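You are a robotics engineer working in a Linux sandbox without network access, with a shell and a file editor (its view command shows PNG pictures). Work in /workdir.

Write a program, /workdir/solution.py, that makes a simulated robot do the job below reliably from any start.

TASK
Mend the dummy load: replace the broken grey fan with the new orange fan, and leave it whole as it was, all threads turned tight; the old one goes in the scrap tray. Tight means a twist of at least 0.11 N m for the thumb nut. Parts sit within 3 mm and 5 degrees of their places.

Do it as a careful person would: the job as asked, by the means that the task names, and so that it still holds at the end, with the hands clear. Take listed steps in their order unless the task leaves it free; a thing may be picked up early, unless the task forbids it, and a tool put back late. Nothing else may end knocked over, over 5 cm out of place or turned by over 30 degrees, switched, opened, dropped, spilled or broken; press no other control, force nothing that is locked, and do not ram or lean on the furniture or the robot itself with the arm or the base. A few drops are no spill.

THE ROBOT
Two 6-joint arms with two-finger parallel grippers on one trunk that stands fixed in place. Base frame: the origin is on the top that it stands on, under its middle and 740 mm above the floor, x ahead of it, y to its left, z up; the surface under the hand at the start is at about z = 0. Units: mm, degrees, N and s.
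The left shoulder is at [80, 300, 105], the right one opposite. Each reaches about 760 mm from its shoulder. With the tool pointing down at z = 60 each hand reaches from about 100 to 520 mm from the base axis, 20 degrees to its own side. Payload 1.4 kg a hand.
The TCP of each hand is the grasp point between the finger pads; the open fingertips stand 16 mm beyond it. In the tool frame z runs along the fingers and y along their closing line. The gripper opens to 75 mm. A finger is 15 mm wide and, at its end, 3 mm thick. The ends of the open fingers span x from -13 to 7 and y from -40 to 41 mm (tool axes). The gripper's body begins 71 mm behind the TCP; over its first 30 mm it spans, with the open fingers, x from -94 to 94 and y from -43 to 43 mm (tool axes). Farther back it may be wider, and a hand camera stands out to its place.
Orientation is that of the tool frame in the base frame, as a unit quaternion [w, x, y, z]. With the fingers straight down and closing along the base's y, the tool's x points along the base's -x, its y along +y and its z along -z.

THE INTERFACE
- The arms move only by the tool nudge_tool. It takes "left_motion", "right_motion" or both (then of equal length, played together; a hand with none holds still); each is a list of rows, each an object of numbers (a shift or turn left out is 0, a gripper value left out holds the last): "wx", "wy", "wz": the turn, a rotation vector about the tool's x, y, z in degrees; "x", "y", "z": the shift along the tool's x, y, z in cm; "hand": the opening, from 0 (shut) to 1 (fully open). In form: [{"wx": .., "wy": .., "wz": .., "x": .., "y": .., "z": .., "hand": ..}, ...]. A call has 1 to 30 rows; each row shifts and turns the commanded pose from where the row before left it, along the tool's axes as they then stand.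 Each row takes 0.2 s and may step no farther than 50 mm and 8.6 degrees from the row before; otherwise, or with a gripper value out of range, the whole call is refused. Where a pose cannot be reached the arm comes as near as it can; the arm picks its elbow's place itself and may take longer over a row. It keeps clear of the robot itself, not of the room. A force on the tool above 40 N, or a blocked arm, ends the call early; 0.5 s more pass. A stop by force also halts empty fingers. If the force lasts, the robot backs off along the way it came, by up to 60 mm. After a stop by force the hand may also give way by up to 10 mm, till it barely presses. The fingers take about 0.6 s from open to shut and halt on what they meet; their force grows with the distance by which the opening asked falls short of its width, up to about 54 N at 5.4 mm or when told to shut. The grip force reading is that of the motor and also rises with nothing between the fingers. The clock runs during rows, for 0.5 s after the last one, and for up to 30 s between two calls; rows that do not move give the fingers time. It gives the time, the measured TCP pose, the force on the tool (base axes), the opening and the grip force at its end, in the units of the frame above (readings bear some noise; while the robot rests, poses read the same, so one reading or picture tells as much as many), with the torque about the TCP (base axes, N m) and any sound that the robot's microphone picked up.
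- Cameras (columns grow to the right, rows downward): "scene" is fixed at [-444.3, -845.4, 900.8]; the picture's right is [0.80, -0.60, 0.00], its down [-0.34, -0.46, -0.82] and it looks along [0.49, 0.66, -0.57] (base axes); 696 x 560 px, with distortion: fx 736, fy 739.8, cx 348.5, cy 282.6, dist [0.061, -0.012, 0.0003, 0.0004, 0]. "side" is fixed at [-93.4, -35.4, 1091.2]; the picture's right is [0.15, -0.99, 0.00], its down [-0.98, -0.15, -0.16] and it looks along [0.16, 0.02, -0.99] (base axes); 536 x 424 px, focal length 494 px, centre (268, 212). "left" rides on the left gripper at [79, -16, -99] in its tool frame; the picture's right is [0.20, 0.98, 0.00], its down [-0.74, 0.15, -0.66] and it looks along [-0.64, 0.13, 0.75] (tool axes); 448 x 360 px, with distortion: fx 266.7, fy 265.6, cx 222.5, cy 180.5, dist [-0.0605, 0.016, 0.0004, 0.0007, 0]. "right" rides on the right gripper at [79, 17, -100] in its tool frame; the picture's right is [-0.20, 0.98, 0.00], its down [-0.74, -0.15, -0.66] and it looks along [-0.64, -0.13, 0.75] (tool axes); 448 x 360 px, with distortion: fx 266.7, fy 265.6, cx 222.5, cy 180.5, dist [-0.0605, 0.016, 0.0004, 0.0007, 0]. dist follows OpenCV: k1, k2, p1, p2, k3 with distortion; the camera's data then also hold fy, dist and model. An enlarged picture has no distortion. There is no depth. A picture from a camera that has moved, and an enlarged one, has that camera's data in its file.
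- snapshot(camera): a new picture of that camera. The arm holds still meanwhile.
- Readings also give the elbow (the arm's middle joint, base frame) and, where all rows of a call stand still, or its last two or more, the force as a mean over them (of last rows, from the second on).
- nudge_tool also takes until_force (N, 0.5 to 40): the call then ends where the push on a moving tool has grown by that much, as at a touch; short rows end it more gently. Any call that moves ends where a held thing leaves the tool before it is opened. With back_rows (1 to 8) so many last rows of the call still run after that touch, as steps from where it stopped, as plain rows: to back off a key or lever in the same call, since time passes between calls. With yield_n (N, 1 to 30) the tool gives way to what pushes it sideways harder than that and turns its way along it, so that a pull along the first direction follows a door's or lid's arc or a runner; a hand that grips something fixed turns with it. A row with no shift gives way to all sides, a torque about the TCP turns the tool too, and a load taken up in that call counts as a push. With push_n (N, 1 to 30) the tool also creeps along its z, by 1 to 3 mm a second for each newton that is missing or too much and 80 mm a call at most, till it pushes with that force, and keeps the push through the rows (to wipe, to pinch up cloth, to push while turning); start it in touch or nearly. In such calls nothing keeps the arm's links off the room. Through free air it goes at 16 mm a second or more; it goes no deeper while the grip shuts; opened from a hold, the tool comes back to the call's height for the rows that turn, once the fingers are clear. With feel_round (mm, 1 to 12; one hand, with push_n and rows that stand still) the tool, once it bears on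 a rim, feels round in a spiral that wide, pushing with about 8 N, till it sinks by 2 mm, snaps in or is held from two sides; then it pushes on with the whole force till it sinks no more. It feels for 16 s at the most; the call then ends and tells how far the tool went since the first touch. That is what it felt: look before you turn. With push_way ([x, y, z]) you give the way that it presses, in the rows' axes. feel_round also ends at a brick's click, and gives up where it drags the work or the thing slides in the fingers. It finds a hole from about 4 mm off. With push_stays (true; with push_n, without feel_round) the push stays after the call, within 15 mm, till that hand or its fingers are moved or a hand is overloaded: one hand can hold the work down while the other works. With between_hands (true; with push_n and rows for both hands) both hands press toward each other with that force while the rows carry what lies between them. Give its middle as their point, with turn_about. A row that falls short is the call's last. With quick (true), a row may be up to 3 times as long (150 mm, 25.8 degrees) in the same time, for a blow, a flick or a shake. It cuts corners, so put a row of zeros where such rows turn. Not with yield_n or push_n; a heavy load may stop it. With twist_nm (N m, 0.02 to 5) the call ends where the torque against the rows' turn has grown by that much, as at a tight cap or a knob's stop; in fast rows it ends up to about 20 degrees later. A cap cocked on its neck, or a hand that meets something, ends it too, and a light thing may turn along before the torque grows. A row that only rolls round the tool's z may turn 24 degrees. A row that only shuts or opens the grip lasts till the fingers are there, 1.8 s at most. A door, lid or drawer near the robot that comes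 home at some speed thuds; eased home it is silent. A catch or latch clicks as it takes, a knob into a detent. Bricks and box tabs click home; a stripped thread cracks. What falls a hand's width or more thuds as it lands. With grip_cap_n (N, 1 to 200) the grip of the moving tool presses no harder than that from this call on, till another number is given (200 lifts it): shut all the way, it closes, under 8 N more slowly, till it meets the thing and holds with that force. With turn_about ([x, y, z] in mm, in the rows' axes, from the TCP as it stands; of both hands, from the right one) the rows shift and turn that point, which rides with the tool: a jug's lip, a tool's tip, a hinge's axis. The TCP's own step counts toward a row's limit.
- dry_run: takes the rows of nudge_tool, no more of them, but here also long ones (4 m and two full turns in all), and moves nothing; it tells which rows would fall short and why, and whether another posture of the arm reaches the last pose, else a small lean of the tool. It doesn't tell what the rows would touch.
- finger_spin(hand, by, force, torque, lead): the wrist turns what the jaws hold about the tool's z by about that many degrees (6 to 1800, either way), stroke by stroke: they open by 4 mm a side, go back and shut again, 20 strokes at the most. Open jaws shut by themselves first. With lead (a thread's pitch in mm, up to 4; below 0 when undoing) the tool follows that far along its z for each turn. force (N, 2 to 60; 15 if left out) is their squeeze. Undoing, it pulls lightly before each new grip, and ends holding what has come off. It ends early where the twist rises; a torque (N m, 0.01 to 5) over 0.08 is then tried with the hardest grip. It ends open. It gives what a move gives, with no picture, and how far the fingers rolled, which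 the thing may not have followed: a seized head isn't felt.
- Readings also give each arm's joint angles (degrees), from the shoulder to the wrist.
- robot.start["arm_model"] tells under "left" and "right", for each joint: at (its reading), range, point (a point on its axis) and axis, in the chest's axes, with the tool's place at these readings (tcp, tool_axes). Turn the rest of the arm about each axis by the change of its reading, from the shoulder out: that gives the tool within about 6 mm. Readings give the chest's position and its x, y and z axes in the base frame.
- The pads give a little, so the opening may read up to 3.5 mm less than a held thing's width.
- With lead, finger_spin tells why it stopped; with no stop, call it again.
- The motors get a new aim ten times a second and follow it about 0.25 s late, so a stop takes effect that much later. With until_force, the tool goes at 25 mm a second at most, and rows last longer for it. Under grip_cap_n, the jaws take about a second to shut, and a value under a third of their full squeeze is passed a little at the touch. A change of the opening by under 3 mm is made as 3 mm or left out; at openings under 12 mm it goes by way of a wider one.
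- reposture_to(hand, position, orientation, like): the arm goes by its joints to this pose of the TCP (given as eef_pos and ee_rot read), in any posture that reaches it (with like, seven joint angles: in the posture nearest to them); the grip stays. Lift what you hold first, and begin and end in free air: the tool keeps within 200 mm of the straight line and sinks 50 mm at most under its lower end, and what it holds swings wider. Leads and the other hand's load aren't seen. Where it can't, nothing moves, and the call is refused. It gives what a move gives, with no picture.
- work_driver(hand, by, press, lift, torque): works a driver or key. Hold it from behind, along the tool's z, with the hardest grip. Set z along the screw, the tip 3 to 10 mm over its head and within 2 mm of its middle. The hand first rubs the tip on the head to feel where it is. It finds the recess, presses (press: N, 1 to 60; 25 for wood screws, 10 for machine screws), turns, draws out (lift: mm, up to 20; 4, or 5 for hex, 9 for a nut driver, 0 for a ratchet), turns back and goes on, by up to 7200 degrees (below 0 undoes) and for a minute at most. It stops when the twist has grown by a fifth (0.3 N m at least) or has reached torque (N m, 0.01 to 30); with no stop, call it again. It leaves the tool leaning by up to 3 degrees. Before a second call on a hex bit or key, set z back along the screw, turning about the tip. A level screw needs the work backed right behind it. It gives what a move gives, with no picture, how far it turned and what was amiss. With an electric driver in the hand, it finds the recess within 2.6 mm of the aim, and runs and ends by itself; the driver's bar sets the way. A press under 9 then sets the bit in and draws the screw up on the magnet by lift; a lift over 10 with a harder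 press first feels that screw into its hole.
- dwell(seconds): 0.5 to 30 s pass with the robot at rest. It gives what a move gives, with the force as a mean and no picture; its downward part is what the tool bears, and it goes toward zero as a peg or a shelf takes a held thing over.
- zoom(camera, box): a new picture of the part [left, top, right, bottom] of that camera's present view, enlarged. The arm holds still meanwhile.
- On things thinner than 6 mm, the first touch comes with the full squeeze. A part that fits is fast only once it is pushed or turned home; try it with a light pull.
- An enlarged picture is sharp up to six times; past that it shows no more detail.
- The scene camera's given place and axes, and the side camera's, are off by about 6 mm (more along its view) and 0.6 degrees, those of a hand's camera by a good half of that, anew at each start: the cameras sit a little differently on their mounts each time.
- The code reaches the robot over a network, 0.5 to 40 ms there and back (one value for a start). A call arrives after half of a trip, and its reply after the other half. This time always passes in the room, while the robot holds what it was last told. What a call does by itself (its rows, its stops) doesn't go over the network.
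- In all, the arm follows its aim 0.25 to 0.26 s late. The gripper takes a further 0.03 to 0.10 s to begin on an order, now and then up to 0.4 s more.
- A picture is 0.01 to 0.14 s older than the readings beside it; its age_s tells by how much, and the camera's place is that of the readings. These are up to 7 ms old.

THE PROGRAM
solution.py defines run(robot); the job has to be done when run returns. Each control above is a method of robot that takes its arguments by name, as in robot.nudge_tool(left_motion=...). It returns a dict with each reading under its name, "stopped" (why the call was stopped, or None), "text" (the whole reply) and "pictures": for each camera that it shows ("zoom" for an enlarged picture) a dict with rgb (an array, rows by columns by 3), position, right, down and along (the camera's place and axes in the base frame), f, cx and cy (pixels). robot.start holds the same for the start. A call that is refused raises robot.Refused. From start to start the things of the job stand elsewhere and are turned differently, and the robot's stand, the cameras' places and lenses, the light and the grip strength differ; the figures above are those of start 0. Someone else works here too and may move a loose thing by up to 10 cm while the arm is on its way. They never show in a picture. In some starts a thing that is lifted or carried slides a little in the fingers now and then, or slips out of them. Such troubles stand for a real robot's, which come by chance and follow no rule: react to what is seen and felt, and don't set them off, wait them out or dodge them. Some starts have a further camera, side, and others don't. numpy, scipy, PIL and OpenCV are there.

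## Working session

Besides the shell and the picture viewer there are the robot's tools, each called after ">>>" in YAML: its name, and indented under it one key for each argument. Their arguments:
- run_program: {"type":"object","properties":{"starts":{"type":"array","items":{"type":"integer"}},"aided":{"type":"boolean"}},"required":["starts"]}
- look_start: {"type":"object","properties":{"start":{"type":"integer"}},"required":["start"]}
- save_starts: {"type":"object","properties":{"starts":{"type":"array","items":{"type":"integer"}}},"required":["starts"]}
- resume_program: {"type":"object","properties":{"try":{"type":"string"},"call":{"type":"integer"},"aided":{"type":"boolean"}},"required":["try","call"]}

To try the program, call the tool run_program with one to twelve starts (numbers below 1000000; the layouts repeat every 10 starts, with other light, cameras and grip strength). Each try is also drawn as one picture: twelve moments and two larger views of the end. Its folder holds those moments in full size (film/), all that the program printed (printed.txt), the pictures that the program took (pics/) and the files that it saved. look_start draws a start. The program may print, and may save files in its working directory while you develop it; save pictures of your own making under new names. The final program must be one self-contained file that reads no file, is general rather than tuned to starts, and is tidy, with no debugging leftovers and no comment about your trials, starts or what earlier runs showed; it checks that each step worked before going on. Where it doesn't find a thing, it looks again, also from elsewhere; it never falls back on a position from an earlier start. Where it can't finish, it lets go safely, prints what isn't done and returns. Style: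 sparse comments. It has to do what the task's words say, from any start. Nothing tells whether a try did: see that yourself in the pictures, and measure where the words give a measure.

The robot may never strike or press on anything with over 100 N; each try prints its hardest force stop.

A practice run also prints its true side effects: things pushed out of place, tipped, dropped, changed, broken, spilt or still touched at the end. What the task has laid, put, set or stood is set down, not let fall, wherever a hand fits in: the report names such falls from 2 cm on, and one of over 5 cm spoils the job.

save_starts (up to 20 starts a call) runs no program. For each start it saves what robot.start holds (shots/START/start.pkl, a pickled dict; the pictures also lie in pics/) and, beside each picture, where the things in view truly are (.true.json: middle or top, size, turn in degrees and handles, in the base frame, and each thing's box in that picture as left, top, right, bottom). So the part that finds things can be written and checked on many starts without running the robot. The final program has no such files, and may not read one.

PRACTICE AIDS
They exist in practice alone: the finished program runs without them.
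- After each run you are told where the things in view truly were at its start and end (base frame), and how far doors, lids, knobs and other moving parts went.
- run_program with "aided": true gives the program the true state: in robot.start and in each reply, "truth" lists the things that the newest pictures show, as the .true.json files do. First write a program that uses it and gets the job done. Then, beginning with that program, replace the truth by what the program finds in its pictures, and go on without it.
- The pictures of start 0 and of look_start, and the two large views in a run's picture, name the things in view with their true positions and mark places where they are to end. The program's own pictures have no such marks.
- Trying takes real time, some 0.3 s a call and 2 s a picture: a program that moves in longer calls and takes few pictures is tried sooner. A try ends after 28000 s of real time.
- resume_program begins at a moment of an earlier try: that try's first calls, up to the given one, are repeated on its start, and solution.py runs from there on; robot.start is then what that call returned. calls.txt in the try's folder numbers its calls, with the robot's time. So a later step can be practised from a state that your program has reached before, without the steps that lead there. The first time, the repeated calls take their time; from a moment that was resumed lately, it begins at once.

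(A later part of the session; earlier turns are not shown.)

```bash
cd /workdir; cat dev/p4_arm.py; cat dev/harness.py; ls runs/043_start29; wc runs/043_start29/*.txt
```

```text
SHORT = "out of reach"


def carried_to(J, tool, point):
    """The tool's Jacobian, for a point that rides with the tool."""
    return np.vstack([J[:3] + np.radians(np.cross(J[3:].T, point - tool[:3, 3])).T, J[3:]])


class Arm:
    """One arm. Its true joint angles are the read ones plus offsets, which the cameras find out."""

    def __init__(self, robot, side):
        self.robot, self.side = robot, side
        start = robot.start
        self.chain = Chain(start["arm_model"][side], np.array(start["chest position"]))
        self.offset = np.zeros(6)
        # How far the aim has to lead each joint, upward and downward, before friction lets it move.
        self.lead = np.array([[0.4, 0.85, 0.9, 0.65, 0.72, 0.8], [0.4, 1.05, 1.0, 0.75, 0.72, 0.85]])
        self.aim = None
        self.held = None
        self.note(start)
        self.view = Picture(start["pictures"][side])
        self.mount = self.given = inv(self.read) @ self.view.T
        self.first = self.q
        self.calibrated = False

    def note(self, reply):
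        w, x, y, z = reply[self.side + "_ee_rot"]
        self.reply = reply
        self.read = pose(reply[self.side + "_eef_pos"], Rotation.from_quat((x, y, z, w)).as_matrix())
        self.width = reply[self.side + "_gripper_width"]
        q = np.array(reply[self.side + "_joint angles"])[JOINTS]
        F, J = self.chain.state(q)
        weight = np.array([25, 25, 25, 150, 150, 150])
        self.q = q + np.linalg.solve(J.T * weight @ J + 500 * np.eye(6), J.T * weight @ gap(F, self.read))
        return reply

    @property
    def joints(self):
        return self.q + self.offset

    @property
    def tool(self):
        return self.chain.forward(self.joints)

    def slack(self, q):
        return self.chain.slack(q - self.offset)

    def resync(self):
        """Sets the aim, which cannot be read, to where the arm is."""
        T = self.chain.forward(self.q)
        x, y, z, w = Rotation.from_matrix(T[:3, :3]).as_quat().tolist()
        self.aim = self.q.copy()
        self.note(self.robot.reposture_to(hand=self.side, position=T[:3, 3].tolist(), orientation=[w, x, y, z],
                                          like=self.reply[self.side + "_joint angles"]))

    def nudge(self, rows, **options):
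        reply = self.note(self.robot.nudge_tool(**{self.side + "_motion": rows}, **options))
        stopped = reply["stopped"] or (SHORT if SHORT in reply["text"] else None)
        if stopped or "push_n" in options:
            self.aim = None
        if self.held and (self.width < self.held.width - 6 or "left the tool" in (stopped or "")):
            raise Lost(self.release())
        return stopped

    def release(self):
        thing, self.held = self.held, None
        thing.X, thing.in_hand = self.tool @ thing.in_hand, None
        return thing

    def play(self, aims, still=0, width=None, **options):
        """Takes the aim through these joint angles, a row for each. Tells why it was stopped, if it was."""
        rows, A = [], self.chain.forward(self.aim)
        for q in aims:
            B = self.chain.forward(q)
            while True:
                d, w = (B[:3, 3] - A[:3, 3]) @ A[:3, :3], rotvec(inv(A) @ B)
                n = np.ceil(max(norm(d) / 48, norm(w) / (25 if options.get("quick") else 8.4), 1e-6))
                rows.append(dict(zip(("x", "y", "z", "wx", "wy", "wz"), (np.r_[d / 10, w] / n).tolist())))
                A = A @ pose(d / n, rot(w / n))
                if n == 1:
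                    break
        rows += [{"x": 0.0} for _ in range(still)]
        if width is not None:
            rows[0]["hand"] = float(np.clip(width / 75, 0, 1))
        if len(aims):
            self.aim = np.array(aims[-1])
        for i in range(0, len(rows), 30):
            stopped = self.nudge(rows[i:i + 30], **options)
            if stopped:
                return stopped

    def follow(self, path, still=1, **options):
        """Moves through true joint angles, the aim leading each joint by its friction."""
        if self.aim is None:
            self.resync()
        at, aim, aims, way = self.q.copy(), self.aim.copy(), [], np.zeros(6)
        for q in path:
            q = np.clip(q - self.offset, self.chain.limits[:, 0] + 1.1, self.chain.limits[:, 1] - 1.1)
            moves = np.abs(q - at) > 0.04
            way = np.where(moves, np.sign(q - at), way)
            at = np.where(moves, q, at)
            aim = np.where(moves, q + np.where(way > 0, self.lead[0], -self.lead[1]),
                           np.clip(aim, at - 0.8 * self.lead[1], at + 0.8 * self.lead[0]))
            aims.append(aim)
        return self.play(aims, still, **options)

    def line(self, T, step=20.0, start=None):
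        """True joint angles along the straight way to a tool pose."""
        q = self.joints if start is None else start
        A = self.chain.forward(q)
        e = gap(A, T)
        n = int(max(norm(e[:3]) / step, norm(e[3:]) / min(7.0, step / 2))) + 1
        path = []
        for k in np.arange(1, n + 1) / n:
            q = self.chain.solve(pose(A[:3, 3] + k * e[:3], rot(k * e[3:]) @ A[:3, :3]), q)
            if self.slack(q) < -2:
                raise Trouble("a place is out of the arm's reach")
            path.append(q)
        return path

    def go(self, T, step=20.0, **options):
        return self.follow(self.line(T, step), **options)

    def settle(self, T, within=(0.5, 0.5, 1.0, 0.6, 0.6, 0.6), point=(0, 0, 16), tries=5):
        """Brings a point of the tool close to its place at T, moving as few joints as will do."""
        within = np.array(within, float)
        subsets = [list(c) for n in range(1, 7) for c in itertools.combinations(range(6), n)]
        for attempt in range(tries + 1):
            tool, J = self.chain.state(self.joints)
            e = gap(tool @ pose(point), T @ pose(point)) / within
            if max(norm(e[:2]), abs(e[2]), norm(e[3:5]), abs(e[5])) < 1:
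                return True
            if attempt == tries:
                return False
            J = carried_to(J, tool, apply(tool, point)) / within[:, None]
            options = []
            for s in subsets:
                d = np.linalg.solve(J[:, s].T @ J[:, s] + 0.01 * np.eye(len(s)), J[:, s].T @ e)
                options.append((np.sum((J[:, s] @ d - e) ** 2) + np.sum((0.09 * J[:, s]) ** 2), s, d))
            _, s, d = min(options, key=lambda o: o[0])
            before, goal = self.q, self.joints
            goal[s] += d
            if np.abs(d).max() > 12 or self.follow([goal]):
                return False
            for j, step in zip(s, d):
                way = np.sign(step)
                if abs(step) > 0.04:
                    short = way * (goal[j] - self.joints[j])
                    stuck = way * (self.q[j] - before[j]) < 0.06
                    change = max(0.08, 0.6 * short) if stuck else 0.4 * short
                    self.lead[int(way < 0), j] = np.clip(self.lead[int(way < 0), j] + change, 0.25, 1.6)

    def grip(self, width, force=None):
        if self.aim is None:
            self.resync()
        self.play([], 1, width, **({} if force is None else {"grip_cap_n": force}))

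    def balls(self, Q, width, held=None):
        """Balls (x, y, z, radius) that cover the arm, the hand and what it holds, for each row of joint angles."""
        blade = [(x, y, z, r) for xs, y, z, r in (((-4, 4), 1.5, 13.5, 2.5), ((-10, -3, 3), 2, 7, 3.5),
                                                  ((-16, -7, 2), 3, -2, 4.5), ((-24, -12, 0), 4, -13, 6),
                                                  ((-36, -19, -2), 7, -28, 9), ((-55, -30, -6), 11, -48, 14),
                                                  ((-86,), 12, -72, 10))
                 for x in xs]
        hand = [(x, side * (width / 2 + y), z, r) for side in (1, -1) for x, y, z, r in blade]
        hand += [(x, y, -88, 18) for x in (-77, -44, -10) for y in (-30, 0, 30)]
        hand += [(-44, 0, z, 40) for z in (-125, -175, -225)]
        hand += [(*self.mount[:3, 3] + (5, 0, -8), 20), (35, 0, -125, 18)]
        if held:
            hand += [(*p, 0) for p in apply(held.in_hand, held.lattice)]
        hand = np.array(hand)
        T, _, joints = self.chain.links(Q)
        P = hand[:, :3] @ T[:, :3, :3].swapaxes(1, 2) + T[:, None, :3, 3]
        links = [joints[:, i] + k * (joints[:, i + 1] - joints[:, i]) for i in (1, 2, 3) for k in (0.25, 0.5, 0.75, 1)]
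        radii = np.r_[hand[:, 3], np.full(len(links), 45.0)]
        return np.concatenate([P, np.stack(links, 1)], 1), radii

    def folded(self, Q):
        """How far the hand is from its own upper arm, which is thickest at the shoulder."""
        P, radii = self.balls(Q, 75)
        joints = self.chain.links(Q)[2]
        P, bone = P[:, :-12] - joints[:, None, 1], (joints[:, 2] - joints[:, 1])[:, None]
        along = np.clip(np.sum(P * bone, -1) / np.sum(bone * bone, -1), 0, 1)
        apart = np.minimum(norm(P - along[..., None] * bone, axis=-1) - 50, norm(P, axis=-1) - 73)
        return (apart - radii[:-12]).min(1)

    # The hand's camera

    def picture(self, points=None, margin=0.0):
        """A new picture, enlarged to hold the points with a margin (mm) if any are given."""
        for _ in range(4):
            self.view.T = self.tool @ self.mount
            pic = photograph(self.robot, self.side, self.view, points, margin)
            say('crept', norm(pic.eye - (self.read @ self.given)[:3, 3]))
            if norm(pic.eye - (self.read @ self.given)[:3, 3]) < 2:
                break
            self.note(self.robot.dwell(seconds=0.5))
        pic.T = self.view.T
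        return pic

    def calibrate(self):
        """Finds how the camera sits on the hand from where it sees the fingers."""
        nominal, fingers = self.mount, fingers_model(self.width)
        pics = [self.picture(), self.picture(apply(self.tool, [(0, -48, 10), (0, 48, 10), (0, 0, -25)]), 8)]
        pics[0].T = pics[1].T
        fits = [fit(pics, fingers, X, [3] * 3 + [0.3] * 3, (4, 3, 2, 1), prior=self.tool)
                for X in sweep(pics[0], fingers, [self.tool], 12)]
        best = max(fits, key=lambda f: f.share)
        if best.share > 0.6:
            self.mount, self.calibrated = inv(best.X) @ self.tool @ nominal, True

    def in_the_way(self):
        things = [(fingers_model(self.width), self.tool)]
        return things + ([(self.held.model, self.tool @ self.held.in_hand)] if self.held else [])


def photograph(robot, camera, view, points=None, margin=0.0):
    if points is None:
        return Picture(robot.snapshot(camera=camera)["pictures"][camera])
    points = np.asarray(points, float)
    uv = np.clip(view.project(points), 0, view.size)
    pad = margin * view.f[0] / max(view.depth(points).mean(), 50.0)
    low, high = np.maximum(uv.min(0) - pad, 0), np.minimum(uv.max(0) + pad, view.size)
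    half = view.size / 2 * np.clip(((high - low) / view.size).max(), 1 / 6, 1)
    middle = np.clip((low + high) / 2, half, view.size - half)
    corners = np.clip(np.rint([middle - half, middle + half]), 0, view.size).astype(int)
    return Picture(robot.zoom(camera=camera, box=corners.ravel().tolist())["pictures"]["zoom"])


# ======== development harness ========
import os, types, sys, pickle, time, json, traceback
np.set_printoptions(precision=2,suppress=True,linewidth=220)
_m=types.ModuleType(__name__); 
class Proxy:
    """Counts and logs the calls."""
    def __init__(s,robot): s._r=robot; s.start=robot.start; s.Refused=robot.Refused; s.n=0; s.h='left'; s.truth=robot.start.get('truth'); s.t=0
    def __reduce__(s): return (_proxy,())
    def __getattr__(s,name):
        def f(**k):
            s.n+=1
            o=getattr(s._r,name)(**k)
            if 'truth' in o: s.truth=o['truth']
            s.t=o.get('time_s',s.t)
            if name not in('zoom','snapshot','dry_run'):
                h=s.h=k.get('hand') or ('left' if 'left_motion' in k else 'right' if 'right_motion' in k else s.h)
                extra={a:b for a,b in o.items() if not a.startswith(('left_','right_','chest','left j','right j')) and a not in('text','truth','pictures','time_s','stops so far') and not a.startswith('stopped ') and b}
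                opts={a:b for a,b in k.items() if not a.endswith('_motion') and a not in('hand','position','orientation','like')}
                CALLS.write(f"#{s.n} t={s.t:.1f} {name} {h} rows={len(k.get(h+'_motion',[]))} {opts} p={o[h+'_eef_pos']} q={o[h+'_joint angles']} F={o[h+'_wrist_force']} M={o[h+'_moment']} w={o[h+'_gripper_width']} g={o[h+'_grip_force']} {extra}\n"); CALLS.flush()
                if extra and 'torque grew' not in str(extra): print(f"   #{s.n} {name} {opts} w={o[h+'_gripper_width']} {str(list(extra.values())[0])[:110]}")
            return o
        return f
def _proxy(): return PROXY
def tilt_of(T): return np.degrees(np.arccos(np.clip(T[2,2],-1,1)))
def begin(robot):
    global PROXY,CALLS
    CALLS=open('moves.txt','w'); PROXY=Proxy(robot); os.makedirs('fits',exist_ok=True)
    _m.__dict__.update(globals()); sys.modules[__name__]=_m
    return PROXY
def checkpoint(job,name):
    pickle.dump((job,PROXY.n),open(f'cp_{name}.pkl','wb')); print(f'[{name} #{PROXY.n} t={PROXY.t:.0f}]',end=' ')
def restore(path):
    job,PROXY.n=pickle.load(open(path,'rb')); return job
def overlay(pic,items,z=2):
    im=cv2.resize(np.clip(pic.rgb,0,255).astype(np.uint8)[:,:,::-1],None,fx=z,fy=z,interpolation=cv2.INTER_CUBIC).copy()
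    for model,X,others in items:
        E,uv,n=in_picture(pic,model.edges(X,pic.eye,others),X)
        if not len(E): continue
        off,clear=find_edges(pic,E,uv,n,2)
        for p,o,c in zip(uv,off,clear):
            q=((p+.5)*z-.5)*16
            cv2.circle(im,(int(q[0]),int(q[1])),14,(0,255,255) if (abs(o)<1 and c>.3) else (255,0,255),-1,cv2.LINE_AA,4)
    return im
_match=Eyes.match; NFIT=[0]
def match_logged(self,pics,model,guess,spread,others,least=0.55):
    t=time.process_time(); f=_match(self,pics,model,guess,spread,others,least); NFIT[0]+=1
    who=sys._getframe(1).f_code.co_name; name=f'fits/{PROXY.n:04d}_{NFIT[0]:03d}_{who}'
    CALLS.write(f"    fit {name} share={f.share:.2f} n={f.count} d={gap(guess@pose(model.centre),f.X@pose(model.centre))} sd={np.sqrt(np.diag(f.cov))} cpu={time.process_time()-t:.1f}\n")
    cv2.imwrite(name+'.jpg',overlay(pics[0],[(model,f.X,others)]))
    pickle.dump(dict(pics=[dict(rgb=p.rgb.astype(np.uint8),T=p.T,f=p.f,c=p.c,dist=p.dist) for p in pics],guess=guess,spread=spread,X=f.X,share=f.share,tool=others[0][1] if others else None,others=[o[1] for o in others]),open(name+'.pkl','wb'))
    return f
Eyes.match=match_logged
def true_pose(o,name,k=0):
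    t=[t for t in o if t['name']==name and 'centre' in t][k]
    X=flat(*t['centre'][:2],t['foot_top_z'][0],t['yaw'])
    return X@flat(0,3.5) if name in('new orange fan','broken grey fan') else X
QUIET=('crept','grip','identify','nut','pull','alike','hover','at 5','aligned','lowered','down','started','pushed','mounted','twist','bare','done','survey')
def say(*a):
    print(f'#{PROXY.n}',*(a[:2] if a[0] in('TROUBLE','tight') else a)) if a[0] not in QUIET else 0; CALLS.write('  '+' '.join(str(x) for x in a)+'\n')
def brief():
    return ' '.join(f"{t['name'].split()[-2][:3]}{[int(v) for v in t['centre']]}y{t['yaw']:.0f}t{t['tilt']}".replace(' ','') for t in PROXY.truth or [] if 'centre' in t and t['name'] not in('fan leaflet',))
def truth_survey(j,robot):
    r=j.room; rng=np.random.default_rng(1)
    for t,name in((r.load,'dummy load'),(r.new,'new orange fan'),(r.tray,'scrap tray'),(r.leaflet,'fan leaflet')):
        if any(x['name']==name for x in robot.truth): t.X=true_pose(robot.truth,name)@flat(*rng.normal(0,5,2),0,rng.normal(0,2))
    r.table=table_outline([Picture(robot.start['pictures']['scene'])],r.load.X[:2,3])
    j.eyes.move_anchor(r.load.X,VAGUE); j.choose_main()
calls.txt
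film
film.png
fits
moves.txt
pics
printed.txt
solution.py
  261  1044  5444 runs/043_start29/calls.txt
  447  6929 49919 runs/043_start29/moves.txt
   33   240  1810 runs/043_start29/printed.txt
  741  8213 57173 total
```

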